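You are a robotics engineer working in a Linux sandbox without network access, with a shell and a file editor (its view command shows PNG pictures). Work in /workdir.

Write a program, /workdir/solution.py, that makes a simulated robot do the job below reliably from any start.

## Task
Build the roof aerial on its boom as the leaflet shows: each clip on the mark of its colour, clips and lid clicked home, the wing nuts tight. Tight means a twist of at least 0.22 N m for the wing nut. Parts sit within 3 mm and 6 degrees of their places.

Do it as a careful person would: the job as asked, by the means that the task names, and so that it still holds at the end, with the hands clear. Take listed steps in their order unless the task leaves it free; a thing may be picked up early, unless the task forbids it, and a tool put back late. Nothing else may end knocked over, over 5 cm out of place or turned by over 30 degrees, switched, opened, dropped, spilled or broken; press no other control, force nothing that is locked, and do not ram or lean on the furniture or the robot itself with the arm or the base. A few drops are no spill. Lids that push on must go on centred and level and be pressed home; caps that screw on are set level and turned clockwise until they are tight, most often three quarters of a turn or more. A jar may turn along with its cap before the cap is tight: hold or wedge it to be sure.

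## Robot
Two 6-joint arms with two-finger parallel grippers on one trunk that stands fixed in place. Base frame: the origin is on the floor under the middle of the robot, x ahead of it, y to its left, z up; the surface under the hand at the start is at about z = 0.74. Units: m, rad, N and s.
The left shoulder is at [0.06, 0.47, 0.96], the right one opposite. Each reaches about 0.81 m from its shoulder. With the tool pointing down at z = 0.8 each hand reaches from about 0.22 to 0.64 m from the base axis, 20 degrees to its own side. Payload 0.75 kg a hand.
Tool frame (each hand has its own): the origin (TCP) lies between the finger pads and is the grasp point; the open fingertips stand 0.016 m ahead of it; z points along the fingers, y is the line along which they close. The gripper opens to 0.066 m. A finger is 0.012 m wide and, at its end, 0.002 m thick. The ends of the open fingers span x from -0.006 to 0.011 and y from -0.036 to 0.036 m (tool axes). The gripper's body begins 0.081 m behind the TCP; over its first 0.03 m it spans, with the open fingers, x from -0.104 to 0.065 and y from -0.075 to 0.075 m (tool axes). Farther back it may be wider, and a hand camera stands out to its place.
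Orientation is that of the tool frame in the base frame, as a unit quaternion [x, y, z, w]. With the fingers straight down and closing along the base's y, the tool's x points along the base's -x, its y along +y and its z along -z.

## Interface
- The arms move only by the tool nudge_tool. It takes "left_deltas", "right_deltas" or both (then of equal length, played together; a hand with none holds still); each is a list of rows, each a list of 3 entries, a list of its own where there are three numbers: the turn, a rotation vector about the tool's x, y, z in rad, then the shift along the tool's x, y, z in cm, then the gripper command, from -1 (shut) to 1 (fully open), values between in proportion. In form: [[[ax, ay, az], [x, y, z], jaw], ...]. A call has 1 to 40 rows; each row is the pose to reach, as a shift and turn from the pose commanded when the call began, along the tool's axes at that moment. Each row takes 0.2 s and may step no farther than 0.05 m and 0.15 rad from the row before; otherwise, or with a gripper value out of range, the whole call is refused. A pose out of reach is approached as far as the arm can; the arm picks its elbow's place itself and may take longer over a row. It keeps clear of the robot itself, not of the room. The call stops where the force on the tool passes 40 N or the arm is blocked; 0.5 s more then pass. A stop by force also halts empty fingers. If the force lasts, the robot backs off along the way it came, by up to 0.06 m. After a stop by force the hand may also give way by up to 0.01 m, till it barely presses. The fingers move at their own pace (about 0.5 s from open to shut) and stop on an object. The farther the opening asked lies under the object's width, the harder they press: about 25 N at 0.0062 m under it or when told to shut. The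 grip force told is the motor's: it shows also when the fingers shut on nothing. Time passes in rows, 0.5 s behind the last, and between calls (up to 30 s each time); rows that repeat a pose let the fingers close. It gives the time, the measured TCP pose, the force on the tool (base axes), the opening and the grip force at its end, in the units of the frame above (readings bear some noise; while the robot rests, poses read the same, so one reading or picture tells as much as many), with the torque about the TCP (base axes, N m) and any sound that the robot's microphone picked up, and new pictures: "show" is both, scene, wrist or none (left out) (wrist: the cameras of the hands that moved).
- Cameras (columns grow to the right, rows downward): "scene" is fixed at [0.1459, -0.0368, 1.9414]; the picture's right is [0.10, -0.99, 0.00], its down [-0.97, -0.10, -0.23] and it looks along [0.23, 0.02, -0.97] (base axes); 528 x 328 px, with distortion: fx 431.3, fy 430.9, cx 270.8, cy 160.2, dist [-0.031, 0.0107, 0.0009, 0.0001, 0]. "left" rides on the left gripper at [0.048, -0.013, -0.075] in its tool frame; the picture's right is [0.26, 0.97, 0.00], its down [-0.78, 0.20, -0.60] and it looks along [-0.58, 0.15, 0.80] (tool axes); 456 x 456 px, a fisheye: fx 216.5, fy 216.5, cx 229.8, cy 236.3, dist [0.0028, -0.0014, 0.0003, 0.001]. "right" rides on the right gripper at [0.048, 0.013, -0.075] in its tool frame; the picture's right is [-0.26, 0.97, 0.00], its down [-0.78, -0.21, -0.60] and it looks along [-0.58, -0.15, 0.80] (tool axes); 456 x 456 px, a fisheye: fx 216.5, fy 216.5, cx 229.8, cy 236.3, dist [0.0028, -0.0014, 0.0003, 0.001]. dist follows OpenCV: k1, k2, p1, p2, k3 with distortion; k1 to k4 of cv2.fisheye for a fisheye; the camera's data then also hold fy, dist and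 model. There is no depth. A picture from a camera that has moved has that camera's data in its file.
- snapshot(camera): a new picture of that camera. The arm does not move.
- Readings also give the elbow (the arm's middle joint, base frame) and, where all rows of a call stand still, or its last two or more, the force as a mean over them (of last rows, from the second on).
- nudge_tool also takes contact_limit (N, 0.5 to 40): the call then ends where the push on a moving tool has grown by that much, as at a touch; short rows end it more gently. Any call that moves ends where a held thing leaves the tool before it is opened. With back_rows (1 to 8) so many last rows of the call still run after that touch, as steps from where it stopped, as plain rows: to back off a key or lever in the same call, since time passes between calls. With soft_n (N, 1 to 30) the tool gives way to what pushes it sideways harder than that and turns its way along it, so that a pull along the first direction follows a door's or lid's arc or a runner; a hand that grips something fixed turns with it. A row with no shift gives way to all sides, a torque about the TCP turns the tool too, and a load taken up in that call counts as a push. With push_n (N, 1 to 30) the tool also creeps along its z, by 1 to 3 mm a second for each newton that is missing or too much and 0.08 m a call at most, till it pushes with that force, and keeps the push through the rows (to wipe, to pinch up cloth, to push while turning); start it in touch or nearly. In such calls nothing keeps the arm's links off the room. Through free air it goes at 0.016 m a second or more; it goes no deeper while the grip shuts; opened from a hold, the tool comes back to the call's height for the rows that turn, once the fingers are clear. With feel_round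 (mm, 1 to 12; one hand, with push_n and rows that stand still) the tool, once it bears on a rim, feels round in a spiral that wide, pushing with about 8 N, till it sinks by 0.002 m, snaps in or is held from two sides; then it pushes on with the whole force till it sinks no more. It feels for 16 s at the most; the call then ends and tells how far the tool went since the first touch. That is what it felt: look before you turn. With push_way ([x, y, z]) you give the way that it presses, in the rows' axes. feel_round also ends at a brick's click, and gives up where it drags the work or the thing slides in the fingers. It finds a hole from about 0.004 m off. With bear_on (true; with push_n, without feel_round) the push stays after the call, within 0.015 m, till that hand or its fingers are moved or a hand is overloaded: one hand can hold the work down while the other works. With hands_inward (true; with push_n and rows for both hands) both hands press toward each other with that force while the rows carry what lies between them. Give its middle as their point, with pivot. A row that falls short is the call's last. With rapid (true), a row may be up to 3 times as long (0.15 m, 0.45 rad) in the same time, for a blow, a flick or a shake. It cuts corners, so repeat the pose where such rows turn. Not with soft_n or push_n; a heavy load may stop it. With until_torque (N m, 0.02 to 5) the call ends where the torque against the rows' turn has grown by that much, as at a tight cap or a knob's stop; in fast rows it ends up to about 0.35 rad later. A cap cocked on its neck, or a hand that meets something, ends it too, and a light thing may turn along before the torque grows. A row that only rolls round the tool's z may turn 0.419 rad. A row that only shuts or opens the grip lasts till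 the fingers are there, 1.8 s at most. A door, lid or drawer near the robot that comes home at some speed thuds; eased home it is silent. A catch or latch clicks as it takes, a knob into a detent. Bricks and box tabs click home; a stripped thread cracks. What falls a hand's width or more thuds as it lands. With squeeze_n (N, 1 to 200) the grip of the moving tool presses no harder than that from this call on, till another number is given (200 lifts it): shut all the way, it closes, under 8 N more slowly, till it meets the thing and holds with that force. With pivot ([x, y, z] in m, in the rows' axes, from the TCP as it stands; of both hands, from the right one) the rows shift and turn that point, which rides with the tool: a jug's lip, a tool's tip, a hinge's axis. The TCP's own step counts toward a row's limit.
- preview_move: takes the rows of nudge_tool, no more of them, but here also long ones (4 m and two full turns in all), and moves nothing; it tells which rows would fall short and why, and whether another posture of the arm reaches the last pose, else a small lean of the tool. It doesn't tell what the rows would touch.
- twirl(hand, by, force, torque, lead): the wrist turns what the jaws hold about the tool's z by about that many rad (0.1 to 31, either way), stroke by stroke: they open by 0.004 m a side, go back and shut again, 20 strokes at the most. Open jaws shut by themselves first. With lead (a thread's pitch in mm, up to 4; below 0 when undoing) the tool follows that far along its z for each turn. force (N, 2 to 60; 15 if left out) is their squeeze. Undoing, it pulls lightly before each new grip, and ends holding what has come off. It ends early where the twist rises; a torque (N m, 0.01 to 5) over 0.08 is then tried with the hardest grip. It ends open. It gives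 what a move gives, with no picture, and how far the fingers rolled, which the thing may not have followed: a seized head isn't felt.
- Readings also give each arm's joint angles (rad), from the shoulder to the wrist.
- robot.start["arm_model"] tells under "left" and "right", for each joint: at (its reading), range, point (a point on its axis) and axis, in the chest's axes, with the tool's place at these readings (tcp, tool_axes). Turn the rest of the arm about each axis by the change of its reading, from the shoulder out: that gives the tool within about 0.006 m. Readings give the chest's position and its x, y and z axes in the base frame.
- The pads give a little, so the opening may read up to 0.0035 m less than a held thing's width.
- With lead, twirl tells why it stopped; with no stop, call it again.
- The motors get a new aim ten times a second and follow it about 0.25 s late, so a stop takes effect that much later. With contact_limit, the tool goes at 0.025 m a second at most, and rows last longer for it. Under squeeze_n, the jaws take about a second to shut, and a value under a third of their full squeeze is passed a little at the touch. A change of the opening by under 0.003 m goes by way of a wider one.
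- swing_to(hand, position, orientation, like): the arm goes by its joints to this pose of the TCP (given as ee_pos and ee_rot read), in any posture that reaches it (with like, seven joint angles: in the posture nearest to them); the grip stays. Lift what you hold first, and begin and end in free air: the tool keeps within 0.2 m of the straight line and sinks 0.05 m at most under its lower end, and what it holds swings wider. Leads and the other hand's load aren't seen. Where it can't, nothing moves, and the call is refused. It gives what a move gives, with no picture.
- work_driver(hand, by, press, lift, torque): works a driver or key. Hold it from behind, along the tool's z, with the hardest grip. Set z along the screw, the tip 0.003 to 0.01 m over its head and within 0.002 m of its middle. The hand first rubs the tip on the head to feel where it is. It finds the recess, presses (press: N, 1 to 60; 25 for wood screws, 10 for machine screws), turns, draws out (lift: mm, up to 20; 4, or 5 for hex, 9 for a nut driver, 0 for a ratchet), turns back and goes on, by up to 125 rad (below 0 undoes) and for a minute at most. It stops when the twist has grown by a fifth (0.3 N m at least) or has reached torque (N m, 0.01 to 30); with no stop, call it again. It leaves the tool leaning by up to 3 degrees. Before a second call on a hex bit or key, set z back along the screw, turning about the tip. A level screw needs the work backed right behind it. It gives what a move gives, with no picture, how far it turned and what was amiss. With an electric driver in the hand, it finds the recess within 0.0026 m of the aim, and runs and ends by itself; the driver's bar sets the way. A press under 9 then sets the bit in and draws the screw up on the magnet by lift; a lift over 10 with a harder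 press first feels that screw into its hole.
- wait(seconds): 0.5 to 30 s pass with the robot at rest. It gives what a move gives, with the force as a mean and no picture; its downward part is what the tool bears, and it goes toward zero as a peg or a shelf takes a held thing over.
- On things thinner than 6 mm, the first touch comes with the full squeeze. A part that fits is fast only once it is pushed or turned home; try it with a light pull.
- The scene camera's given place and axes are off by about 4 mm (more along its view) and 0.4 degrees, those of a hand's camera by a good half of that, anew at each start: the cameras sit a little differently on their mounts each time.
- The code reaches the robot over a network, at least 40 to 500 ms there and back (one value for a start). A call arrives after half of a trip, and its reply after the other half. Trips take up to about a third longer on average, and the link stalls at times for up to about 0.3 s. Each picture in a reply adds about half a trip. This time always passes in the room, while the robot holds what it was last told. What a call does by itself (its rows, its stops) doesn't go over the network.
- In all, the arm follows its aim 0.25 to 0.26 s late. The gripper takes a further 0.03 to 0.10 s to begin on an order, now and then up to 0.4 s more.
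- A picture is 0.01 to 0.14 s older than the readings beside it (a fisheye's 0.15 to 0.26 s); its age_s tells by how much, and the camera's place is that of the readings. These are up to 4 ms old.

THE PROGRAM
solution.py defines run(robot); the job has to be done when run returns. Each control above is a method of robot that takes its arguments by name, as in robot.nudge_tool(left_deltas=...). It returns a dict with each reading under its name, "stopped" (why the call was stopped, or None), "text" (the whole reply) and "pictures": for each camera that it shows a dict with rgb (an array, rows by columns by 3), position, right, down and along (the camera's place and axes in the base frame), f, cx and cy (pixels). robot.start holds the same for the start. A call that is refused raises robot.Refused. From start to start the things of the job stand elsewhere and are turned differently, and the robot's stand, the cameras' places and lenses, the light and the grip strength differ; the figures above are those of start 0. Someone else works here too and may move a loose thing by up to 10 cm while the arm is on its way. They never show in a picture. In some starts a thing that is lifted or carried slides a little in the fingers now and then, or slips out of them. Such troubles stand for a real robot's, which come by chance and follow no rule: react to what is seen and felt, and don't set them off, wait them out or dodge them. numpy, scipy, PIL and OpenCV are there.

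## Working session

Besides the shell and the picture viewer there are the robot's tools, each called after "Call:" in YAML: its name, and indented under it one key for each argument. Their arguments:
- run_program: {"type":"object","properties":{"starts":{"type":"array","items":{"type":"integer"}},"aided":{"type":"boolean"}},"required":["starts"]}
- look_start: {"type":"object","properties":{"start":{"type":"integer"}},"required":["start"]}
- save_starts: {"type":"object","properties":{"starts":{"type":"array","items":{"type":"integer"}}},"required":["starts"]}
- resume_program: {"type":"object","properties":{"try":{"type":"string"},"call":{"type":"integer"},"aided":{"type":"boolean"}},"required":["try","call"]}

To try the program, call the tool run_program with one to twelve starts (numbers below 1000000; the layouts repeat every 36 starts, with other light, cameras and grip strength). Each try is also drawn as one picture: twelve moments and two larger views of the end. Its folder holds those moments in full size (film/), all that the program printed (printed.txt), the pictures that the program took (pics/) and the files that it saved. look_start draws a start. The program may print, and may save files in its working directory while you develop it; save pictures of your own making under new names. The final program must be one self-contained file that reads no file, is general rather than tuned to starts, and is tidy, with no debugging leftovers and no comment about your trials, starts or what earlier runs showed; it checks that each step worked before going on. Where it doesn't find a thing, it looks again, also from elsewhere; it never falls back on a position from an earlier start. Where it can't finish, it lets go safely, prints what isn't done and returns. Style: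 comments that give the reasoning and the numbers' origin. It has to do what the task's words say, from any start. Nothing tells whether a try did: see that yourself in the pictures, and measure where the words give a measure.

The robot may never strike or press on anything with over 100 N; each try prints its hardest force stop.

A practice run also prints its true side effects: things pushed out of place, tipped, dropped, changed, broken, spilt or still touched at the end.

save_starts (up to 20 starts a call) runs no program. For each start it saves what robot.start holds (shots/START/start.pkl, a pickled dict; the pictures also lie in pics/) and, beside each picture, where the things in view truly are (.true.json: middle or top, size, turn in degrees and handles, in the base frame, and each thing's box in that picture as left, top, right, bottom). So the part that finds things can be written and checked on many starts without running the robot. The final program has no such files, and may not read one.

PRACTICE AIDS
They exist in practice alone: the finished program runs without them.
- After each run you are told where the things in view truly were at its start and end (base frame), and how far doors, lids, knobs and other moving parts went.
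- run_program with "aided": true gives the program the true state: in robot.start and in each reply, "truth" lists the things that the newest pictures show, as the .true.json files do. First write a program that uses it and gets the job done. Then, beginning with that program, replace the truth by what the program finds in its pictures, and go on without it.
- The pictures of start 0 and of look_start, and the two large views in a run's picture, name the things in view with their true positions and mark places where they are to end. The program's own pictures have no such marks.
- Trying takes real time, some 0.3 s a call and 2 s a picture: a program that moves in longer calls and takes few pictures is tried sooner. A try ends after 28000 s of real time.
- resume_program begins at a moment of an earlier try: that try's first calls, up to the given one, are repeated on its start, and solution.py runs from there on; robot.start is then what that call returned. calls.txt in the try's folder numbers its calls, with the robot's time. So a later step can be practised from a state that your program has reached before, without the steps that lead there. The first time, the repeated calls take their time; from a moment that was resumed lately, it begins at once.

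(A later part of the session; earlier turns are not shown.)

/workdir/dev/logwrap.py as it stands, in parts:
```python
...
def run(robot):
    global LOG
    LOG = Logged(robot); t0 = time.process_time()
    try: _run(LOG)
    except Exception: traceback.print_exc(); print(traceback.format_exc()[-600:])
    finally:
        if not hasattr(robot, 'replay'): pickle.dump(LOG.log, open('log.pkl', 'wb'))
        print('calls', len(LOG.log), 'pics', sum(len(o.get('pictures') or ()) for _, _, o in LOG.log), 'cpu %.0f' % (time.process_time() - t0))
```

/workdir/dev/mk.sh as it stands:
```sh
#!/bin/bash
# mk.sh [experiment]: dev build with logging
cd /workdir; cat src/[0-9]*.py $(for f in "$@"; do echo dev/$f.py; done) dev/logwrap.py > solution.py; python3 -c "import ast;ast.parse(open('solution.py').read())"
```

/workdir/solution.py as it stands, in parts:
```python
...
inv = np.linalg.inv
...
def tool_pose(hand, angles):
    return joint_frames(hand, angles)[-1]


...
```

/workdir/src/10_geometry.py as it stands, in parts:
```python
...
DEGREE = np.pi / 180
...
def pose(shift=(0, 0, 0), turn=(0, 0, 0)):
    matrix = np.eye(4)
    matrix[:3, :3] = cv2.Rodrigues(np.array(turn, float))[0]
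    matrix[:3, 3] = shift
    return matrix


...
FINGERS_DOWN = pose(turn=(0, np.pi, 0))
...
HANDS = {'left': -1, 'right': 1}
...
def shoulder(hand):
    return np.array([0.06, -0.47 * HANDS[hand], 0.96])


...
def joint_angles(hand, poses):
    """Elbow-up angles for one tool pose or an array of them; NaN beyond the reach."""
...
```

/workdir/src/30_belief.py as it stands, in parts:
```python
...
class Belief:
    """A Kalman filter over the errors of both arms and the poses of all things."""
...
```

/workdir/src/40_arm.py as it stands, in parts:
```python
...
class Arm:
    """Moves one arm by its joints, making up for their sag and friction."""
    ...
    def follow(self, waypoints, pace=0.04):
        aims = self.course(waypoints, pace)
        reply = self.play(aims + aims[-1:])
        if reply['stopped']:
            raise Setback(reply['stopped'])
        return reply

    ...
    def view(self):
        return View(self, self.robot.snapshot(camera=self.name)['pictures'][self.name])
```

Call:
run_program:
  starts: [2,5,11,13,17,22,28,33]

```text
start 2: the program ran to its end; ended at 30 s after 20 calls; force stops 1, the hardest at 47 N; side effects: none; picture: runs/008_start2/film.png
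truly, at the start (base frame, m): flat reflector middle [0.597, 0.276, 0.75], turned -180.0 degrees; mast saddle middle [0.551, 0.605, 0.748], turned -94.0 degrees; mast strap middle [0.719, 0.379, 0.747], turned 160.0 degrees; red director middle [0.533, -0.306, 0.753], turned -3.0 degrees; orange director middle [0.379, -0.264, 0.753], turned -176.0 degrees; yellow director middle [0.733, -0.314, 0.753], turned 171.0 degrees; green director middle [0.431, -0.309, 0.753], turned -4.0 degrees; blue director middle [0.613, -0.005, 0.753], turned 94.0 degrees; purple director middle [0.489, -0.255, 0.753], turned 3.0 degrees; white director middle [0.629, -0.331, 0.753], turned 24.0 degrees; folded dipole middle [0.45, 0.357, 0.758], turned -19.0 degrees; dipole lid middle [0.658, 0.117, 0.752], turned -18.0 degrees; wing nut middle [0.463, 0.053, 0.751], turned -119.0 degrees; wing nut middle [0.458, 0.203, 0.751], turned 136.0 degrees; wing nut middle [0.552, 0.454, 0.751], turned 84.0 degrees; aerial boom middle [0.535, 0.11, 0.792], turned -90.0 degrees
truly, at the end (base frame, m): flat reflector middle [0.597, 0.276, 0.75], turned -180.0 degrees; mast saddle middle [0.551, 0.605, 0.748], turned -94.0 degrees; mast strap middle [0.719, 0.379, 0.747], turned 160.0 degrees; red director middle [0.533, -0.306, 0.753], turned -3.0 degrees; orange director middle [0.379, -0.264, 0.753], turned -176.0 degrees; yellow director middle [0.733, -0.314, 0.753], turned 171.0 degrees; green director middle [0.431, -0.309, 0.753], turned -4.0 degrees; blue director middle [0.613, -0.005, 0.753], turned 94.0 degrees; purple director middle [0.489, -0.255, 0.753], turned 3.0 degrees; white director middle [0.629, -0.331, 0.753], turned 24.0 degrees; folded dipole middle [0.45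, 0.357, 0.758], turned -19.0 degrees; dipole lid middle [0.658, 0.117, 0.752], turned -18.0 degrees; wing nut middle [0.463, 0.053, 0.751], turned -119.0 degrees; wing nut middle [0.458, 0.203, 0.751], turned 136.0 degrees; wing nut middle [0.552, 0.454, 0.751], turned 84.0 degrees; address label middle [0.499, 0.745, 0.815], turned -90.0 degrees
left [ 2.4 -0.3 -2.4  4.1 -6.5 -1.1]
Traceback (most recent call last):
  File "solution.py", line 816, in run
    try: _run(LOG)
         ~~~~^^^^^
  File "solution.py", line 789, in run
    q = joint_angles(a.name, p); a.follow([q]); a.view()
                                 ~~~~~~~~^^^^^
  File "solution.py", line 745, in follow
    raise Setback(reply['stopped'])
<run_path>.Setback: stopped in row 5 (right hand): the force on the tool passed its limit at 47 N (the readings are from after the stop); the commanded pose is now the measured one
Traceback (most recent call last):
  File "solution.py", line 816, in run
    try: _run(LOG)
         ~~~~^^^^^
  File "solution.py", line 789, in run
    q = joint_angles(a.name, p); a.follow([q]); a.view()
                                 ~~~~~~~~^^^^^
  File "solution.py", line 745, in follow
    raise Setback(reply['stopped'])
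<run_path>.Setback: stopped in row 5 (right hand): the force on the tool passed its limit at 47 N (the readings are from after the stop); the commanded pose is now the measured one

calls 21 pics 11 cpu 0

start 5: the program ran to its end; ended at 32 s after 20 calls; force stops 1, the hardest at 47 N; side effects: none; picture: runs/008_start5/film.png
truly, at the start (base frame, m): flat reflector middle [0.461, 0.388, 0.75], turned -88.0 degrees; mast saddle middle [0.306, 0.563, 0.748], turned -99.0 degrees; mast strap middle [0.393, 0.554, 0.747], turned -105.0 degrees; red director middle [0.436, -0.351, 0.753], turned -8.0 degrees; orange director middle [0.377, -0.154, 0.753], turned -26.0 degrees; yellow director middle [0.667, -0.177, 0.753], turned 90.0 degrees; green director middle [0.32, -0.364, 0.753], turned -122.0 degrees; blue director middle [0.618, -0.364, 0.753], turned -61.0 degrees; purple director middle [0.288, -0.201, 0.753], turned -8.0 degrees; white director middle [0.506, -0.409, 0.753], turned 4.0 degrees; folded dipole middle [0.429, 0.448, 0.758], turned -89.0 degrees; dipole lid middle [0.53, 0.162, 0.752], turned -154.0 degrees; wing nut middle [0.275, 0.014, 0.751], turned 67.0 degrees; wing nut middle [0.533, 0.281, 0.751], turned 85.0 degrees; wing nut middle [0.345, 0.133, 0.751], turned -124.0 degrees; aerial boom middle [0.435, 0.06, 0.792], turned -90.0 degrees
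truly, at the end (base frame, m): flat reflector middle [0.461, 0.388, 0.75], turned -88.0 degrees; mast saddle middle [0.306, 0.563, 0.748], turned -99.0 degrees; mast strap middle [0.393, 0.554, 0.747], turned -105.0 degrees; red director middle [0.436, -0.351, 0.753], turned -8.0 degrees; orange director middle [0.377, -0.154, 0.753], turned -26.0 degrees; yellow director middle [0.667, -0.177, 0.753], turned 90.0 degrees; green director middle [0.32, -0.364, 0.753], turned -122.0 degrees; blue director middle [0.618, -0.364, 0.753], turned -61.0 degrees; purple director middle [0.288, -0.201, 0.753], turned -8.0 degrees; white director middle [0.506, -0.409, 0.753], turned 4.0 degrees; folded dipole middle [0.429, 0.448, 0.758], turned -89.0 degrees; dipole lid middle [0.53, 0.162, 0.752], turned -154.0 degrees; wing nut middle [0.275, 0.014, 0.751], turned 67.0 degrees; wing nut middle [0.533, 0.281, 0.751], turned 85.0 degrees; wing nut middle [0.345, 0.133, 0.751], turned -124.0 degrees; address label middle [0.399, 0.695, 0.815], turned -90.0 degrees
left [ -2.6  -9.3  18.6  12.1 -13.5 -11.1]
Traceback (most recent call last):
  File "solution.py", line 816, in run
    try: _run(LOG)
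         ~~~~^^^^^
  File "solution.py", line 789, in run
    q = joint_angles(a.name, p); a.follow([q]); a.view()
                                 ~~~~~~~~^^^^^
  File "solution.py", line 745, in follow
    raise Setback(reply['stopped'])
<run_path>.Setback: stopped in row 7 (right hand): the force on the tool passed its limit at 47 N (the readings are from after the stop); the commanded pose is now the measured one
Traceback (most recent call last):
  File "solution.py", line 816, in run
    try: _run(LOG)
         ~~~~^^^^^
  File "solution.py", line 789, in run
    q = joint_angles(a.name, p); a.follow([q]); a.view()
                                 ~~~~~~~~^^^^^
  File "solution.py", line 745, in follow
    raise Setback(reply['stopped'])
<run_path>.Setback: stopped in row 7 (right hand): the force on the tool passed its limit at 47 N (the readings are from after the stop); the commanded pose is now the measured one

calls 21 pics 11 cpu 0

start 11: the program ran to its end; ended at 33 s after 20 calls; force stops 1, the hardest at 40 N; side effects: none; picture: runs/008_start11/film.png
truly, at the start (base frame, m): flat reflector middle [0.546, 0.439, 0.75], turned 90.0 degrees; mast saddle middle [0.374, 0.606, 0.748], turned 112.0 degrees; mast strap middle [0.487, 0.606, 0.747], turned 85.0 degrees; red director middle [0.574, -0.243, 0.753], turned 104.0 degrees; orange director middle [0.438, -0.084, 0.753], turned 80.0 degrees; yellow director middle [0.604, -0.085, 0.753], turned -156.0 degrees; green director middle [0.387, -0.228, 0.753], turned 3.0 degrees; blue director middle [0.745, -0.31, 0.753], turned 81.0 degrees; purple director middle [0.314, -0.242, 0.753], turned -11.0 degrees; white director middle [0.41, -0.402, 0.753], turned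 -142.0 degrees; folded dipole middle [0.434, 0.496, 0.758], turned -86.0 degrees; dipole lid middle [0.574, 0.154, 0.752], turned 116.0 degrees; wing nut middle [0.416, 0.22, 0.751], turned 121.0 degrees; wing nut middle [0.35, 0.364, 0.751], turned 55.0 degrees; wing nut middle [0.606, 0.375, 0.751], turned -45.0 degrees; aerial boom middle [0.485, 0.11, 0.792], turned -90.0 degrees
truly, at the end (base frame, m): flat reflector middle [0.546, 0.439, 0.75], turned 90.0 degrees; mast saddle middle [0.374, 0.606, 0.748], turned 112.0 degrees; mast strap middle [0.487, 0.606, 0.747], turned 85.0 degrees; red director middle [0.574, -0.243, 0.753], turned 104.0 degrees; orange director middle [0.438, -0.084, 0.753], turned 80.0 degrees; yellow director middle [0.604, -0.085, 0.753], turned -156.0 degrees; green director middle [0.387, -0.228, 0.753], turned 3.0 degrees; blue director middle [0.745, -0.31, 0.753], turned 81.0 degrees; purple director middle [0.314, -0.242, 0.753], turned -11.0 degrees; white director middle [0.41, -0.402, 0.753], turned -142.0 degrees; folded dipole middle [0.434, 0.496, 0.758], turned -86.0 degrees; dipole lid middle [0.574, 0.154, 0.752], turned 116.0 degrees; wing nut middle [0.416, 0.22, 0.751], turned 121.0 degrees; wing nut middle [0.35, 0.364, 0.751], turned 55.0 degrees; wing nut middle [0.606, 0.375, 0.751], turned -45.0 degrees; address label middle [0.449, 0.745, 0.815], turned -90.0 degrees
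left [ 4.4  4.7 -9.4 -2.9 13.5  5.9]
Traceback (most recent call last):
  File "solution.py", line 816, in run
    try: _run(LOG)
         ~~~~^^^^^
  File "solution.py", line 789, in run
    q = joint_angles(a.name, p); a.follow([q]); a.view()
                                 ~~~~~~~~^^^^^
  File "solution.py", line 745, in follow
    raise Setback(reply['stopped'])
<run_path>.Setback: stopped in row 5 (right hand): the force on the tool passed its limit at 40 N (the readings are from after the stop); the commanded pose is now the measured one
Traceback (most recent call last):
  File "solution.py", line 816, in run
    try: _run(LOG)
         ~~~~^^^^^
  File "solution.py", line 789, in run
    q = joint_angles(a.name, p); a.follow([q]); a.view()
                                 ~~~~~~~~^^^^^
  File "solution.py", line 745, in follow
    raise Setback(reply['stopped'])
<run_path>.Setback: stopped in row 5 (right hand): the force on the tool passed its limit at 40 N (the readings are from after the stop); the commanded pose is now the measured one

calls 21 pics 11 cpu 0

start 13: the program ran to its end; ended at 35 s after 20 calls; force stops 1, the hardest at 40 N; side effects: none; picture: runs/008_start13/film.png
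truly, at the start (base frame, m): flat reflector middle [0.568, 0.242, 0.75], turned 1.0 degrees; mast saddle middle [0.365, 0.543, 0.748], turned -169.0 degrees; mast strap middle [0.492, 0.555, 0.747], turned 113.0 degrees; red director middle [0.548, -0.127, 0.753], turned 3.0 degrees; orange director middle [0.373, -0.188, 0.753], turned 46.0 degrees; yellow director middle [0.38, -0.4, 0.753], turned 173.0 degrees; green director middle [0.51, -0.285, 0.753], turned -94.0 degrees; blue director middle [0.693, -0.411, 0.753], turned 53.0 degrees; purple director middle [0.674, -0.247, 0.753], turned 171.0 degrees; white director middle [0.484, -0.429, 0.753], turned -89.0 degrees; folded dipole middle [0.49, 0.46, 0.758], turned -92.0 degrees; dipole lid middle [0.619, -0.005, 0.752], turned -36.0 degrees; wing nut middle [0.634, 0.204, 0.751], turned 54.0 degrees; wing nut middle [0.366, 0.287, 0.751], turned 92.0 degrees; wing nut middle [0.368, 0.192, 0.751], turned 67.0 degrees; aerial boom middle [0.485, 0.06, 0.792], turned -90.0 degrees
truly, at the end (base frame, m): flat reflector middle [0.568, 0.242, 0.75], turned 1.0 degrees; mast saddle middle [0.365, 0.543, 0.748], turned -169.0 degrees; mast strap middle [0.492, 0.555, 0.747], turned 113.0 degrees; red director middle [0.548, -0.127, 0.753], turned 3.0 degrees; orange director middle [0.373, -0.188, 0.753], turned 46.0 degrees; yellow director middle [0.38, -0.4, 0.753], turned 173.0 degrees; green director middle [0.51, -0.285, 0.753], turned -94.0 degrees; blue director middle [0.693, -0.411, 0.753], turned 53.0 degrees; purple director middle [0.674, -0.247, 0.753], turned 171.0 degrees; white director middle [0.484, -0.429, 0.753], turned -89.0 degrees; folded dipole middle [0.49, 0.46, 0.758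], turned -92.0 degrees; dipole lid middle [0.619, -0.005, 0.752], turned -36.0 degrees; wing nut middle [0.634, 0.204, 0.751], turned 54.0 degrees; wing nut middle [0.366, 0.287, 0.751], turned 92.0 degrees; wing nut middle [0.368, 0.192, 0.751], turned 67.0 degrees; address label middle [0.449, 0.695, 0.815], turned -90.0 degrees
left [ 0.4 -2.3 -7.4 -2.9  7.5  0.9]
Traceback (most recent call last):
  File "solution.py", line 816, in run
    try: _run(LOG)
         ~~~~^^^^^
  File "solution.py", line 789, in run
    q = joint_angles(a.name, p); a.follow([q]); a.view()
                                 ~~~~~~~~^^^^^
  File "solution.py", line 745, in follow
    raise Setback(reply['stopped'])
<run_path>.Setback: stopped in row 6 (right hand): the force on the tool passed its limit at 40 N (the readings are from after the stop); the commanded pose is now the measured one
Traceback (most recent call last):
  File "solution.py", line 816, in run
    try: _run(LOG)
         ~~~~^^^^^
  File "solution.py", line 789, in run
    q = joint_angles(a.name, p); a.follow([q]); a.view()
                                 ~~~~~~~~^^^^^
  File "solution.py", line 745, in follow
    raise Setback(reply['stopped'])
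<run_path>.Setback: stopped in row 6 (right hand): the force on the tool passed its limit at 40 N (the readings are from after the stop); the commanded pose is now the measured one

calls 21 pics 11 cpu 0

start 17: the program ran to its end; ended at 34 s after 20 calls; force stops 1, the hardest at 43 N; side effects: none; picture: runs/008_start17/film.png
truly, at the start (base frame, m): flat reflector middle [0.443, 0.292, 0.75], turned -87.0 degrees; mast saddle middle [0.364, 0.516, 0.748], turned -23.0 degrees; mast strap middle [0.616, 0.591, 0.747], turned -110.0 degrees; red director middle [0.418, -0.446, 0.753], turned 33.0 degrees; orange director middle [0.414, -0.08, 0.753], turned -150.0 degrees; yellow director middle [0.678, -0.3, 0.753], turned 170.0 degrees; green director middle [0.329, -0.238, 0.753], turned -8.0 degrees; blue director middle [0.559, -0.226, 0.753], turned 69.0 degrees; purple director middle [0.386, -0.252, 0.753], turned 170.0 degrees; white director middle [0.586, -0.095, 0.753], turned -143.0 degrees; folded dipole middle [0.528, 0.401, 0.758], turned -95.0 degrees; dipole lid middle [0.617, 0.08, 0.752], turned 166.0 degrees; wing nut middle [0.332, 0.124, 0.751], turned 153.0 degrees; wing nut middle [0.399, 0.158, 0.751], turned -37.0 degrees; wing nut middle [0.543, 0.107, 0.751], turned -155.0 degrees; aerial boom middle [0.485, 0.06, 0.792], turned -90.0 degrees
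truly, at the end (base frame, m): flat reflector middle [0.443, 0.292, 0.75], turned -87.0 degrees; mast saddle middle [0.364, 0.516, 0.748], turned -23.0 degrees; mast strap middle [0.616, 0.591, 0.747], turned -110.0 degrees; red director middle [0.418, -0.446, 0.753], turned 33.0 degrees; orange director middle [0.414, -0.08, 0.753], turned -150.0 degrees; yellow director middle [0.678, -0.3, 0.753], turned 170.0 degrees; green director middle [0.329, -0.238, 0.753], turned -8.0 degrees; blue director middle [0.559, -0.226, 0.753], turned 69.0 degrees; purple director middle [0.386, -0.252, 0.753], turned 170.0 degrees; white director middle [0.586, -0.095, 0.753], turned -143.0 degrees; folded dipole middle [0.528, 0.401, 0.758], turned -95.0 degrees; dipole lid middle [0.617, 0.08, 0.752], turned 166.0 degrees; wing nut middle [0.332, 0.124, 0.751], turned 153.0 degrees; address label middle [0.449, 0.695, 0.815], turned -90.0 degrees; label feeder middle [0.486, 0.695, 0.777], turned -90.0 degrees; brown mailer right inner wall middle [0.447, 0.805, 0.741], turned to 0.0 degrees (shut 90.0, open 0.0)
truly, parts that move: brown mailer right inner wall turns from 90 (shut) to 0 (open) degrees: 0 at the start, 0 to 0 on the way, 0 at the end
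left [-0.6  2.7 -9.4  9.1  4.5 -1.1]
Traceback (most recent call last):
  File "solution.py", line 816, in run
    try: _run(LOG)
         ~~~~^^^^^
  File "solution.py", line 789, in run
    q = joint_angles(a.name, p); a.follow([q]); a.view()
                                 ~~~~~~~~^^^^^
  File "solution.py", line 745, in follow
    raise Setback(reply['stopped'])
<run_path>.Setback: stopped in row 7 (right hand): the force on the tool passed its limit at 43 N (the readings are from after the stop); the commanded pose is now the measured one
Traceback (most recent call last):
  File "solution.py", line 816, in run
    try: _run(LOG)
         ~~~~^^^^^
  File "solution.py", line 789, in run
    q = joint_angles(a.name, p); a.follow([q]); a.view()
                                 ~~~~~~~~^^^^^
  File "solution.py", line 745, in follow
    raise Setback(reply['stopped'])
<run_path>.Setback: stopped in row 7 (right hand): the force on the tool passed its limit at 43 N (the readings are from after the stop); the commanded pose is now the measured one

calls 21 pics 11 cpu 0

start 22: the program ran to its end; ended at 50 s after 36 calls; force stops 0; side effects: none; picture: runs/008_start22/film.png
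truly, at the start (base frame, m): flat reflector middle [0.395, 0.14, 0.75], turned 180.0 degrees; mast saddle middle [0.345, 0.269, 0.748], turned -93.0 degrees; mast strap middle [0.554, 0.235, 0.747], turned -74.0 degrees; red director middle [0.47, -0.228, 0.753], turned -4.0 degrees; orange director middle [0.281, -0.411, 0.753], turned 18.0 degrees; yellow director middle [0.373, -0.221, 0.753], turned -23.0 degrees; green director middle [0.378, -0.411, 0.753], turned 6.0 degrees; blue director middle [0.582, -0.444, 0.753], turned 21.0 degrees; purple director middle [0.569, -0.21, 0.753], turned -2.0 degrees; white director middle [0.455, -0.441, 0.753], turned -172.0 degrees; folded dipole middle [0.427, 0.421, 0.758], turned -92.0 degrees; dipole lid middle [0.303, -0.074, 0.752], turned -158.0 degrees; wing nut middle [0.543, -0.068, 0.751], turned -153.0 degrees; wing nut middle [0.505, 0.099, 0.751], turned 141.0 degrees; wing nut middle [0.513, -0.02, 0.751], turned 135.0 degrees; aerial boom middle [0.435, 0.01, 0.792], turned -90.0 degrees
truly, at the end (base frame, m): flat reflector middle [0.395, 0.14, 0.75], turned 180.0 degrees; mast saddle middle [0.345, 0.269, 0.748], turned -93.0 degrees; mast strap middle [0.554, 0.235, 0.747], turned -74.0 degrees; red director middle [0.47, -0.228, 0.753], turned -4.0 degrees; orange director middle [0.281, -0.411, 0.753], turned 18.0 degrees; yellow director middle [0.373, -0.221, 0.753], turned -23.0 degrees; green director middle [0.378, -0.411, 0.753], turned 6.0 degrees; blue director middle [0.582, -0.444, 0.753], turned 21.0 degrees; purple director middle [0.569, -0.21, 0.753], turned -2.0 degrees; white director middle [0.455, -0.441, 0.753], turned -172.0 degrees; folded dipole middle [0.427,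 0.421, 0.758], turned -92.0 degrees; dipole lid middle [0.303, -0.074, 0.752], turned -158.0 degrees; wing nut middle [0.543, -0.068, 0.751], turned -153.0 degrees; wing nut middle [0.505, 0.099, 0.751], turned 141.0 degrees; wing nut middle [0.513, -0.02, 0.751], turned 135.0 degrees; address label middle [0.399, 0.645, 0.815], turned -90.0 degrees
left [-0.6 -9.3 13.6  5.1 -9.5 -4.1]
right [ 6.4  4.7 -5.4  9.1  9.5  4.9]
calls 37 pics 19 cpu 0

start 28: the program ran to its end; ended at 32 s after 20 calls; force stops 1, the hardest at 46 N; side effects: none; picture: runs/008_start28/film.png
truly, at the start (base frame, m): flat reflector middle [0.418, 0.391, 0.75], turned -89.0 degrees; mast saddle middle [0.397, 0.6, 0.748], turned -3.0 degrees; mast strap middle [0.673, 0.358, 0.747], turned -132.0 degrees; red director middle [0.44, -0.342, 0.753], turned -1.0 degrees; orange director middle [0.329, -0.415, 0.753], turned 170.0 degrees; yellow director middle [0.58, -0.462, 0.753], turned 178.0 degrees; green director middle [0.394, -0.172, 0.753], turned 99.0 degrees; blue director middle [0.61, -0.284, 0.753], turned 76.0 degrees; purple director middle [0.389, -0.319, 0.753], turned -6.0 degrees; white director middle [0.502, -0.333, 0.753], turned -175.0 degrees; folded dipole middle [0.424, 0.49, 0.758], turned -78.0 degrees; dipole lid middle [0.518, 0.057, 0.752], turned -121.0 degrees; wing nut middle [0.303, 0.278, 0.751], turned 104.0 degrees; wing nut middle [0.334, 0.0, 0.751], turned 21.0 degrees; wing nut middle [0.327, 0.199, 0.751], turned 137.0 degrees; aerial boom middle [0.435, 0.06, 0.792], turned -90.0 degrees
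truly, at the end (base frame, m): flat reflector middle [0.418, 0.391, 0.75], turned -89.0 degrees; mast saddle middle [0.397, 0.6, 0.748], turned -3.0 degrees; mast strap middle [0.673, 0.358, 0.747], turned -132.0 degrees; red director middle [0.44, -0.342, 0.753], turned -1.0 degrees; orange director middle [0.329, -0.415, 0.753], turned 170.0 degrees; yellow director middle [0.58, -0.462, 0.753], turned 178.0 degrees; blue director middle [0.61, -0.284, 0.753], turned 76.0 degrees; purple director middle [0.389, -0.319, 0.753], turned -6.0 degrees; white director middle [0.502, -0.333, 0.753], turned -175.0 degrees; folded dipole middle [0.424, 0.49, 0.758], turned -78.0 degrees; dipole lid middle [0.518, 0.057, 0.752], turned -121.0 degrees; address label middle [0.399, 0.695, 0.815], turned -90.0 degrees; label feeder middle [0.436, 0.695, 0.777], turned -90.0 degrees; brown mailer right inner wall middle [0.397, 0.805, 0.741], turned to 0.0 degrees (shut 90.0, open 0.0); brown mailer right wall top middle [0.397, 0.841, 0.741], turned to 0.0 degrees (shut 90.0, open 0.0); brown mailer right front ear middle [0.307, 0.886, 0.741], turned to -0.0 degrees (shut 90.0, open 0.0)
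truly, parts that move: brown mailer right inner wall turns from 90 (shut) to 0 (open) degrees: 0 at the start, 0 to 0 on the way, 0 at the end; brown mailer right wall top turns from 90 (shut) to 0 (open) degrees: 0 at the start, 0 to 0 on the way, 0 at the end; brown mailer right front ear turns from 90 (shut) to 0 (open) degrees: -0 at the start, -0 to -0 on the way, -0 at the end
left [-11.6  -2.3   4.6  11.1   0.5 -16.1]
Traceback (most recent call last):
  File "solution.py", line 816, in run
    try: _run(LOG)
         ~~~~^^^^^
  File "solution.py", line 789, in run
    q = joint_angles(a.name, p); a.follow([q]); a.view()
                                 ~~~~~~~~^^^^^
  File "solution.py", line 745, in follow
    raise Setback(reply['stopped'])
<run_path>.Setback: stopped in row 7 (right hand): the force on the tool passed its limit at 46 N (the readings are from after the stop); the commanded pose is now the measured one
Traceback (most recent call last):
  File "solution.py", line 816, in run
    try: _run(LOG)
         ~~~~^^^^^
  File "solution.py", line 789, in run
    q = joint_angles(a.name, p); a.follow([q]); a.view()
                                 ~~~~~~~~^^^^^
  File "solution.py", line 745, in follow
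    raise Setback(reply['stopped'])
<run_path>.Setback: stopped in row 7 (right hand): the force on the tool passed its limit at 46 N (the readings are from after the stop); the commanded pose is now the measured one

calls 21 pics 11 cpu 0

start 33: the program ran to its end; ended at 33 s after 20 calls; force stops 1, the hardest at 40 N; side effects: none; picture: runs/008_start33/film.png
truly, at the start (base frame, m): flat reflector middle [0.429, 0.31, 0.75], turned 52.0 degrees; mast saddle middle [0.457, 0.604, 0.748], turned 71.0 degrees; mast strap middle [0.37, 0.695, 0.747], turned 112.0 degrees; red director middle [0.606, -0.068, 0.753], turned 5.0 degrees; orange director middle [0.355, -0.399, 0.753], turned -4.0 degrees; yellow director middle [0.364, -0.072, 0.753], turned -29.0 degrees; green director middle [0.405, -0.32, 0.753], turned 8.0 degrees; blue director middle [0.615, -0.238, 0.753], turned -111.0 degrees; purple director middle [0.601, -0.329, 0.753], turned 75.0 degrees; white director middle [0.533, -0.414, 0.753], turned 67.0 degrees; folded dipole middle [0.519, 0.504, 0.758], turned -88.0 degrees; dipole lid middle [0.606, 0.599, 0.752], turned 152.0 degrees; wing nut middle [0.364, 0.511, 0.751], turned 87.0 degrees; wing nut middle [0.612, 0.269, 0.751], turned 169.0 degrees; wing nut middle [0.644, 0.343, 0.751], turned -162.0 degrees; aerial boom middle [0.485, 0.11, 0.792], turned -90.0 degrees
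truly, at the end (base frame, m): flat reflector middle [0.429, 0.31, 0.75], turned 52.0 degrees; mast saddle middle [0.457, 0.604, 0.748], turned 71.0 degrees; red director middle [0.606, -0.068, 0.753], turned 5.0 degrees; orange director middle [0.355, -0.399, 0.753], turned -4.0 degrees; yellow director middle [0.364, -0.072, 0.753], turned -29.0 degrees; green director middle [0.405, -0.32, 0.753], turned 8.0 degrees; blue director middle [0.615, -0.238, 0.753], turned -111.0 degrees; purple director middle [0.601, -0.329, 0.753], turned 75.0 degrees; white director middle [0.533, -0.414, 0.753], turned 67.0 degrees; folded dipole middle [0.519, 0.504, 0.758], turned -88.0 degrees; dipole lid middle [0.606, 0.599, 0.752], turned 152.0 degrees; wing nut middle [0.364, 0.511, 0.751], turned 87.0 degrees; wing nut middle [0.644, 0.343, 0.751], turned -162.0 degrees; address label middle [0.449, 0.745, 0.815], turned -90.0 degrees; label feeder middle [0.486, 0.745, 0.777], turned -90.0 degrees; brown mailer right inner wall middle [0.447, 0.855, 0.741], turned to 0.0 degrees (shut 90.0, open 0.0)
truly, parts that move: brown mailer right inner wall turns from 90 (shut) to 0 (open) degrees: 0 at the start, 0 to 0 on the way, 0 at the end
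left [ 6.4 -4.3  4.6 -2.9 -0.5  5.9]
Traceback (most recent call last):
  File "solution.py", line 816, in run
    try: _run(LOG)
         ~~~~^^^^^
  File "solution.py", line 789, in run
    q = joint_angles(a.name, p); a.follow([q]); a.view()
                                 ~~~~~~~~^^^^^
  File "solution.py", line 745, in follow
    raise Setback(reply['stopped'])
<run_path>.Setback: stopped in row 4 (right hand): the force on the tool passed its limit at 40 N (the readings are from after the stop); the commanded pose is now the measured one
Traceback (most recent call last):
  File "solution.py", line 816, in run
    try: _run(LOG)
         ~~~~^^^^^
  File "solution.py", line 789, in run
    q = joint_angles(a.name, p); a.follow([q]); a.view()
                                 ~~~~~~~~^^^^^
  File "solution.py", line 745, in follow
    raise Setback(reply['stopped'])
<run_path>.Setback: stopped in row 4 (right hand): the force on the tool passed its limit at 40 N (the readings are from after the stop); the commanded pose is now the measured one

calls 21 pics 11 cpu 0
```

```bash
cd /workdir && python3 - <<'E'
import pickle,cv2,numpy as np
L=pickle.load(open('runs/008_start22/log.pkl','rb'))
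I=[list(o['pictures'].values())[0]['rgb'][...,::-1] for n,k,o in L if n=='snapshot']
I=[I[i] for i in (0,2,3,4,5,7,9,11,12,14)]
cv2.imwrite('tmp/a.png',cv2.resize(np.vstack([np.hstack(I[:5]),np.hstack(I[5:])]),None,fx=.8,fy=.8,interpolation=cv2.INTER_AREA))
E
cat > dev/x1.py <<'E'
def survey_poses(hand):
    lanes = (0.62, 0.46, 0.3, 0.14) if hand == 'left' else (-0.46, -0.3, -0.14)
    for x, y, tilt in [(0.36, y, 0) for y in lanes] + [(0.54, y, 20) for y in lanes[::-1]]:
        yield pose((x, y, 0.96), (0, 0, y - shoulder(hand)[1])) @ pose(turn=(0, -tilt * DEGREE, 0)) @ FINGERS_DOWN

def run(robot):
    belief = Belief(); arms = [Arm(robot, h, belief) for h in HANDS]
    park = lambda a: a.follow([joint_angles(a.name, pose((0.3, -0.47 * HANDS[a.name], 1.0)) @ FINGERS_DOWN)])
    for a in arms: park(a)
    for a in arms:
        for p in survey_poses(a.name):
            q = joint_angles(a.name, p); a.follow([q]); a.view()
        park(a)
E
sed -i 's/except Exception: traceback.print_exc(); print/except Exception: print/' dev/logwrap.py; dev/mk.sh x1
```

```text
Traceback (most recent call last):
  File "<stdin>", line 2, in <module>
FileNotFoundError: [Errno 2] No such file or directory: 'runs/008_start22/log.pkl'
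```

View /workdir/tmp/a.png

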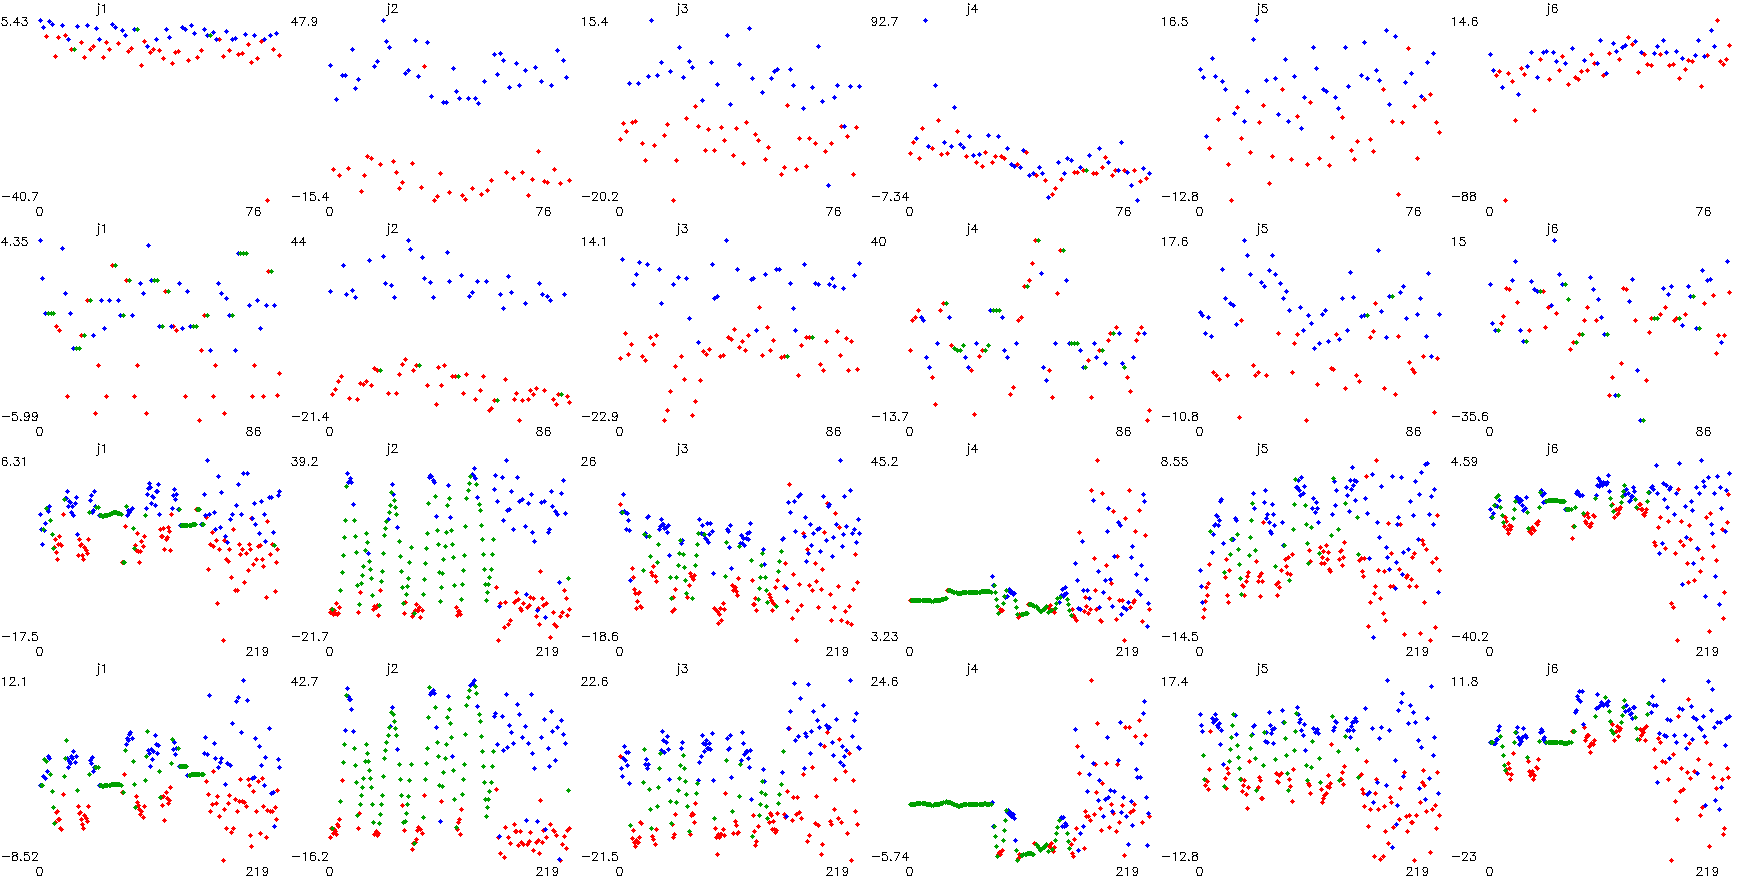

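Call:
run_program:
  starts: [2,11,17,33]

```text
start 2: the program ran to its end; ended at 42 s after 32 calls; force stops 0; side effects: none; picture: runs/009_start2/film.png
truly, at the start (base frame, m): flat reflector middle [0.597, 0.276, 0.75], turned -180.0 degrees; mast saddle middle [0.551, 0.605, 0.748], turned -94.0 degrees; mast strap middle [0.719, 0.379, 0.747], turned 160.0 degrees; red director middle [0.533, -0.306, 0.753], turned -3.0 degrees; orange director middle [0.379, -0.264, 0.753], turned -176.0 degrees; yellow director middle [0.733, -0.314, 0.753], turned 171.0 degrees; green director middle [0.431, -0.309, 0.753], turned -4.0 degrees; blue director middle [0.613, -0.005, 0.753], turned 94.0 degrees; purple director middle [0.489, -0.255, 0.753], turned 3.0 degrees; white director middle [0.629, -0.331, 0.753], turned 24.0 degrees; folded dipole middle [0.45, 0.357, 0.758], turned -19.0 degrees; dipole lid middle [0.658, 0.117, 0.752], turned -18.0 degrees; wing nut middle [0.463, 0.053, 0.751], turned -119.0 degrees; wing nut middle [0.458, 0.203, 0.751], turned 136.0 degrees; wing nut middle [0.552, 0.454, 0.751], turned 84.0 degrees; aerial boom middle [0.535, 0.11, 0.792], turned -90.0 degrees
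truly, at the end (base frame, m): flat reflector middle [0.597, 0.276, 0.75], turned -180.0 degrees; mast saddle middle [0.551, 0.605, 0.748], turned -94.0 degrees; mast strap middle [0.719, 0.379, 0.747], turned 160.0 degrees; red director middle [0.533, -0.306, 0.753], turned -3.0 degrees; orange director middle [0.379, -0.264, 0.753], turned -176.0 degrees; yellow director middle [0.733, -0.314, 0.753], turned 171.0 degrees; green director middle [0.431, -0.309, 0.753], turned -4.0 degrees; blue director middle [0.613, -0.005, 0.753], turned 94.0 degrees; purple director middle [0.489, -0.255, 0.753], turned 3.0 degrees; white director middle [0.629, -0.331, 0.753], turned 24.0 degrees; folded dipole middle [0.45, 0.357, 0.758], turned -19.0 degrees; dipole lid middle [0.658, 0.117, 0.752], turned -18.0 degrees; wing nut middle [0.463, 0.053, 0.751], turned -119.0 degrees; wing nut middle [0.458, 0.203, 0.751], turned 136.0 degrees; wing nut middle [0.552, 0.454, 0.751], turned 84.0 degrees; address label middle [0.499, 0.745, 0.815], turned -90.0 degrees
calls 33 pics 17 cpu 0

start 11: the program ran to its end; ended at 47 s after 32 calls; force stops 0; side effects: none; picture: runs/009_start11/film.png
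truly, at the start (base frame, m): flat reflector middle [0.546, 0.439, 0.75], turned 90.0 degrees; mast saddle middle [0.374, 0.606, 0.748], turned 112.0 degrees; mast strap middle [0.487, 0.606, 0.747], turned 85.0 degrees; red director middle [0.574, -0.243, 0.753], turned 104.0 degrees; orange director middle [0.438, -0.084, 0.753], turned 80.0 degrees; yellow director middle [0.604, -0.085, 0.753], turned -156.0 degrees; green director middle [0.387, -0.228, 0.753], turned 3.0 degrees; blue director middle [0.745, -0.31, 0.753], turned 81.0 degrees; purple director middle [0.314, -0.242, 0.753], turned -11.0 degrees; white director middle [0.41, -0.402, 0.753], turned -142.0 degrees; folded dipole middle [0.434, 0.496, 0.758], turned -86.0 degrees; dipole lid middle [0.574, 0.154, 0.752], turned 116.0 degrees; wing nut middle [0.416, 0.22, 0.751], turned 121.0 degrees; wing nut middle [0.35, 0.364, 0.751], turned 55.0 degrees; wing nut middle [0.606, 0.375, 0.751], turned -45.0 degrees; aerial boom middle [0.485, 0.11, 0.792], turned -90.0 degrees
truly, at the end (base frame, m): flat reflector middle [0.546, 0.439, 0.75], turned 90.0 degrees; mast saddle middle [0.374, 0.606, 0.748], turned 112.0 degrees; mast strap middle [0.487, 0.606, 0.747], turned 85.0 degrees; red director middle [0.574, -0.243, 0.753], turned 104.0 degrees; orange director middle [0.438, -0.084, 0.753], turned 80.0 degrees; yellow director middle [0.604, -0.085, 0.753], turned -156.0 degrees; green director middle [0.387, -0.228, 0.753], turned 3.0 degrees; blue director middle [0.745, -0.31, 0.753], turned 81.0 degrees; purple director middle [0.314, -0.242, 0.753], turned -11.0 degrees; white director middle [0.41, -0.402, 0.753], turned -142.0 degrees; folded dipole middle [0.434, 0.496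, 0.758], turned -86.0 degrees; dipole lid middle [0.574, 0.154, 0.752], turned 116.0 degrees; wing nut middle [0.416, 0.22, 0.751], turned 121.0 degrees; wing nut middle [0.35, 0.364, 0.751], turned 55.0 degrees; wing nut middle [0.606, 0.375, 0.751], turned -45.0 degrees; address label middle [0.449, 0.745, 0.815], turned -90.0 degrees
calls 33 pics 17 cpu 0

start 17: the program ran to its end; ended at 48 s after 32 calls; force stops 0; side effects: none; picture: runs/009_start17/film.png
truly, at the start (base frame, m): flat reflector middle [0.443, 0.292, 0.75], turned -87.0 degrees; mast saddle middle [0.364, 0.516, 0.748], turned -23.0 degrees; mast strap middle [0.616, 0.591, 0.747], turned -110.0 degrees; red director middle [0.418, -0.446, 0.753], turned 33.0 degrees; orange director middle [0.414, -0.08, 0.753], turned -150.0 degrees; yellow director middle [0.678, -0.3, 0.753], turned 170.0 degrees; green director middle [0.329, -0.238, 0.753], turned -8.0 degrees; blue director middle [0.559, -0.226, 0.753], turned 69.0 degrees; purple director middle [0.386, -0.252, 0.753], turned 170.0 degrees; white director middle [0.586, -0.095, 0.753], turned -143.0 degrees; folded dipole middle [0.528, 0.401, 0.758], turned -95.0 degrees; dipole lid middle [0.617, 0.08, 0.752], turned 166.0 degrees; wing nut middle [0.332, 0.124, 0.751], turned 153.0 degrees; wing nut middle [0.399, 0.158, 0.751], turned -37.0 degrees; wing nut middle [0.543, 0.107, 0.751], turned -155.0 degrees; aerial boom middle [0.485, 0.06, 0.792], turned -90.0 degrees
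truly, at the end (base frame, m): flat reflector middle [0.443, 0.292, 0.75], turned -87.0 degrees; mast saddle middle [0.364, 0.516, 0.748], turned -23.0 degrees; mast strap middle [0.616, 0.591, 0.747], turned -110.0 degrees; red director middle [0.418, -0.446, 0.753], turned 33.0 degrees; orange director middle [0.414, -0.08, 0.753], turned -150.0 degrees; yellow director middle [0.678, -0.3, 0.753], turned 170.0 degrees; green director middle [0.329, -0.238, 0.753], turned -8.0 degrees; blue director middle [0.559, -0.226, 0.753], turned 69.0 degrees; purple director middle [0.386, -0.252, 0.753], turned 170.0 degrees; white director middle [0.586, -0.095, 0.753], turned -143.0 degrees; folded dipole middle [0.528, 0.401, 0.758], turned -95.0 degrees; dipole lid middle [0.617, 0.08, 0.752], turned 166.0 degrees; wing nut middle [0.332, 0.124, 0.751], turned 153.0 degrees; address label middle [0.449, 0.695, 0.815], turned -90.0 degrees; label feeder middle [0.486, 0.695, 0.777], turned -90.0 degrees; brown mailer right inner wall middle [0.447, 0.805, 0.741], turned to 0.0 degrees (shut 90.0, open 0.0)
truly, parts that move: brown mailer right inner wall turns from 90 (shut) to 0 (open) degrees: 0 at the start, 0 to 0 on the way, 0 at the end
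calls 33 pics 17 cpu 0

start 33: the program ran to its end; ended at 47 s after 32 calls; force stops 0; side effects: none; picture: runs/009_start33/film.png
truly, at the start (base frame, m): flat reflector middle [0.429, 0.31, 0.75], turned 52.0 degrees; mast saddle middle [0.457, 0.604, 0.748], turned 71.0 degrees; mast strap middle [0.37, 0.695, 0.747], turned 112.0 degrees; red director middle [0.606, -0.068, 0.753], turned 5.0 degrees; orange director middle [0.355, -0.399, 0.753], turned -4.0 degrees; yellow director middle [0.364, -0.072, 0.753], turned -29.0 degrees; green director middle [0.405, -0.32, 0.753], turned 8.0 degrees; blue director middle [0.615, -0.238, 0.753], turned -111.0 degrees; purple director middle [0.601, -0.329, 0.753], turned 75.0 degrees; white director middle [0.533, -0.414, 0.753], turned 67.0 degrees; folded dipole middle [0.519, 0.504, 0.758], turned -88.0 degrees; dipole lid middle [0.606, 0.599, 0.752], turned 152.0 degrees; wing nut middle [0.364, 0.511, 0.751], turned 87.0 degrees; wing nut middle [0.612, 0.269, 0.751], turned 169.0 degrees; wing nut middle [0.644, 0.343, 0.751], turned -162.0 degrees; aerial boom middle [0.485, 0.11, 0.792], turned -90.0 degrees
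truly, at the end (base frame, m): flat reflector middle [0.429, 0.31, 0.75], turned 52.0 degrees; mast saddle middle [0.457, 0.604, 0.748], turned 71.0 degrees; mast strap middle [0.37, 0.695, 0.747], turned 112.0 degrees; red director middle [0.606, -0.068, 0.753], turned 5.0 degrees; orange director middle [0.355, -0.399, 0.753], turned -4.0 degrees; yellow director middle [0.364, -0.072, 0.753], turned -29.0 degrees; green director middle [0.405, -0.32, 0.753], turned 8.0 degrees; blue director middle [0.615, -0.238, 0.753], turned -111.0 degrees; purple director middle [0.601, -0.329, 0.753], turned 75.0 degrees; white director middle [0.533, -0.414, 0.753], turned 67.0 degrees; folded dipole middle [0.519, 0.504, 0.758], turned -88.0 degrees; dipole lid middle [0.606, 0.599, 0.752], turned 152.0 degrees; wing nut middle [0.612, 0.269, 0.751], turned 169.0 degrees; wing nut middle [0.644, 0.343, 0.751], turned -162.0 degrees; address label middle [0.449, 0.745, 0.815], turned -90.0 degrees; label feeder middle [0.486, 0.745, 0.777], turned -90.0 degrees
calls 33 pics 17 cpu 0
```

```bash
cd /workdir; ls -la runs/009_start2 runs/007_start0; ls runs/009_start2/pics | head -5; ls -la *.pkl; head -8 runs/009_start2/calls.txt | cut -c1-200
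```

```text
runs/007_start0:
total 33524
drwxr-xr-x  4 agent agent     4096 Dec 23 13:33 .
drwxr-xr-x 20 agent agent     4096 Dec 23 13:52 ..
-rw-r--r--  1 agent agent     2687 Jan  1  1970 calls.txt
drwxr-xr-x  2 agent agent     4096 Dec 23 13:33 film
-rw-r--r--  1 agent agent  1368537 Jan  1  1970 film.png
-rw-r--r--  1 agent agent 32922277 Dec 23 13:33 log.pkl
drwxr-xr-x  2 agent agent     4096 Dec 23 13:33 pics
-rw-r--r--  1 agent agent      498 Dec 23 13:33 printed.txt
-rw-r--r--  1 agent agent     7099 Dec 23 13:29 solution.py

runs/009_start2:
total 1240
drwxr-xr-x  4 agent agent    4096 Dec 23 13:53 .
drwxr-xr-x 20 agent agent    4096 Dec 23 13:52 ..
-rw-r--r--  1 agent agent     631 Jan  1  1970 calls.txt
drwxr-xr-x  2 agent agent    4096 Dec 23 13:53 film
-rw-r--r--  1 agent agent 1204233 Jan  1  1970 film.png
drwxr-xr-x  2 agent agent    4096 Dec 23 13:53 pics
-rw-r--r--  1 agent agent      23 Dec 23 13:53 printed.txt
-rw-r--r--  1 agent agent   36151 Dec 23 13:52 solution.py
000_left.json
000_left.png
000_right.json
000_right.png
000_scene.json
1 3.4 s nudge_tool
2 5.7 s nudge_tool
3 7.7 s nudge_tool
4 7.9 s snapshot
5 10.0 s nudge_tool
6 10.1 s snapshot
7 12.3 s nudge_tool
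8 12.4 s snapshotls: cannot access '*.pkl': No such file or directory
```

```bash
cd /workdir && sed -i "s/if not hasattr(robot, 'replay'): /if type(robot).__name__ != 'Replay': /" dev/logwrap.py && cat runs/009_start2/pics/000_left.json | head -c 700; ls runs/009_start2/pics | tr '\n' ' '; cat > dev/recon.py <<'E'
import sys,json,glob;sys.path.insert(0,'/workdir')
from solution import *
for run,s in [('009',2),('009',11),('009',17),('009',33)]:
    st=pickle.load(open(f'/workdir/shots/{s}/start.pkl','rb'));L=[('start',{},st)];last=dict(st);last['pictures']={}
    cp=lambda p:pose(p['position'],Rotation.from_matrix(np.transpose([p['right'],p['down'],p['along']])).as_rotvec())
    M={h:inv(tool_pose(h,np.delete(st[h+'_joint angles'],2)))@cp(st['pictures'][h]) for h in HANDS}
    L+=[('nudge_tool',{},last)]*2;prev='left'
    for f in sorted(glob.glob(f'/workdir/runs/{run}_start{s}/pics/*.png'))[3:]:
        h=f.split('_')[-1][:-4];j=json.load(open(f[:-3]+'json'));p=dict(st['pictures'][h]);p.update({k:np.array(j[k]) for k in('position','right','down','along')});p['rgb']=cv2.imread(f)[...,::-1].copy()
        if h!=prev: L.append(('nudge_tool',{},last));prev=h
        last=dict(last);last[h+'_joint angles']=np.insert(joint_angles(h,cp(p)@inv(M[h])),2,0)
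        L+=[('nudge_tool',{},last),('snapshot',{},dict(pictures={h:p}))]
    L.append(('nudge_tool',{},last))
    pickle.dump(L,open(f'/workdir/runs/{run}_start{s}/log.pkl','wb'))
I=[list(o['pictures'].values())[0]['rgb'][...,::-1] for n,k,o in L if n=='snapshot']
I=[I[i] for i in (0,2,3,4,5,7,8,10,11,13)]
cv2.imwrite('/workdir/tmp/a.png',cv2.resize(np.vstack([np.hstack(I[:5]),np.hstack(I[5:])]),None,fx=.8,fy=.8,interpolation=cv2.INTER_AREA))
E
python3 dev/recon.py && echo ok
```

```text
{"position": [0.2931, 0.0846, 1.1171], "right": [-0.2547, 0.9669, 0.0118], "down": [0.781, 0.1984, 0.5921], "along": [0.5703, 0.16, -0.8057], "f": 216.5, "cx": 229.8, "cy": 236.3, "fy": 216.5, "dist": [0.0028, -0.0014, 0.0003, 0.001], "model": "fisheye", "age_s": 0.185}000_left.json 000_left.png 000_right.json 000_right.png 000_scene.json 000_scene.png 005_left.json 005_left.png 007_left.json 007_left.png 010_left.json 010_left.png 012_left.json 012_left.png 014_left.json 014_left.png 017_left.json 017_left.png 019_left.json 019_left.png 021_left.json 021_left.png 025_right.json 025_right.png 027_right.json 027_right.png 030_right.json 030_right.png 032_right.json 032_right.png 034_right.json 034_right.png 037_right.json 037_right.png ok
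```

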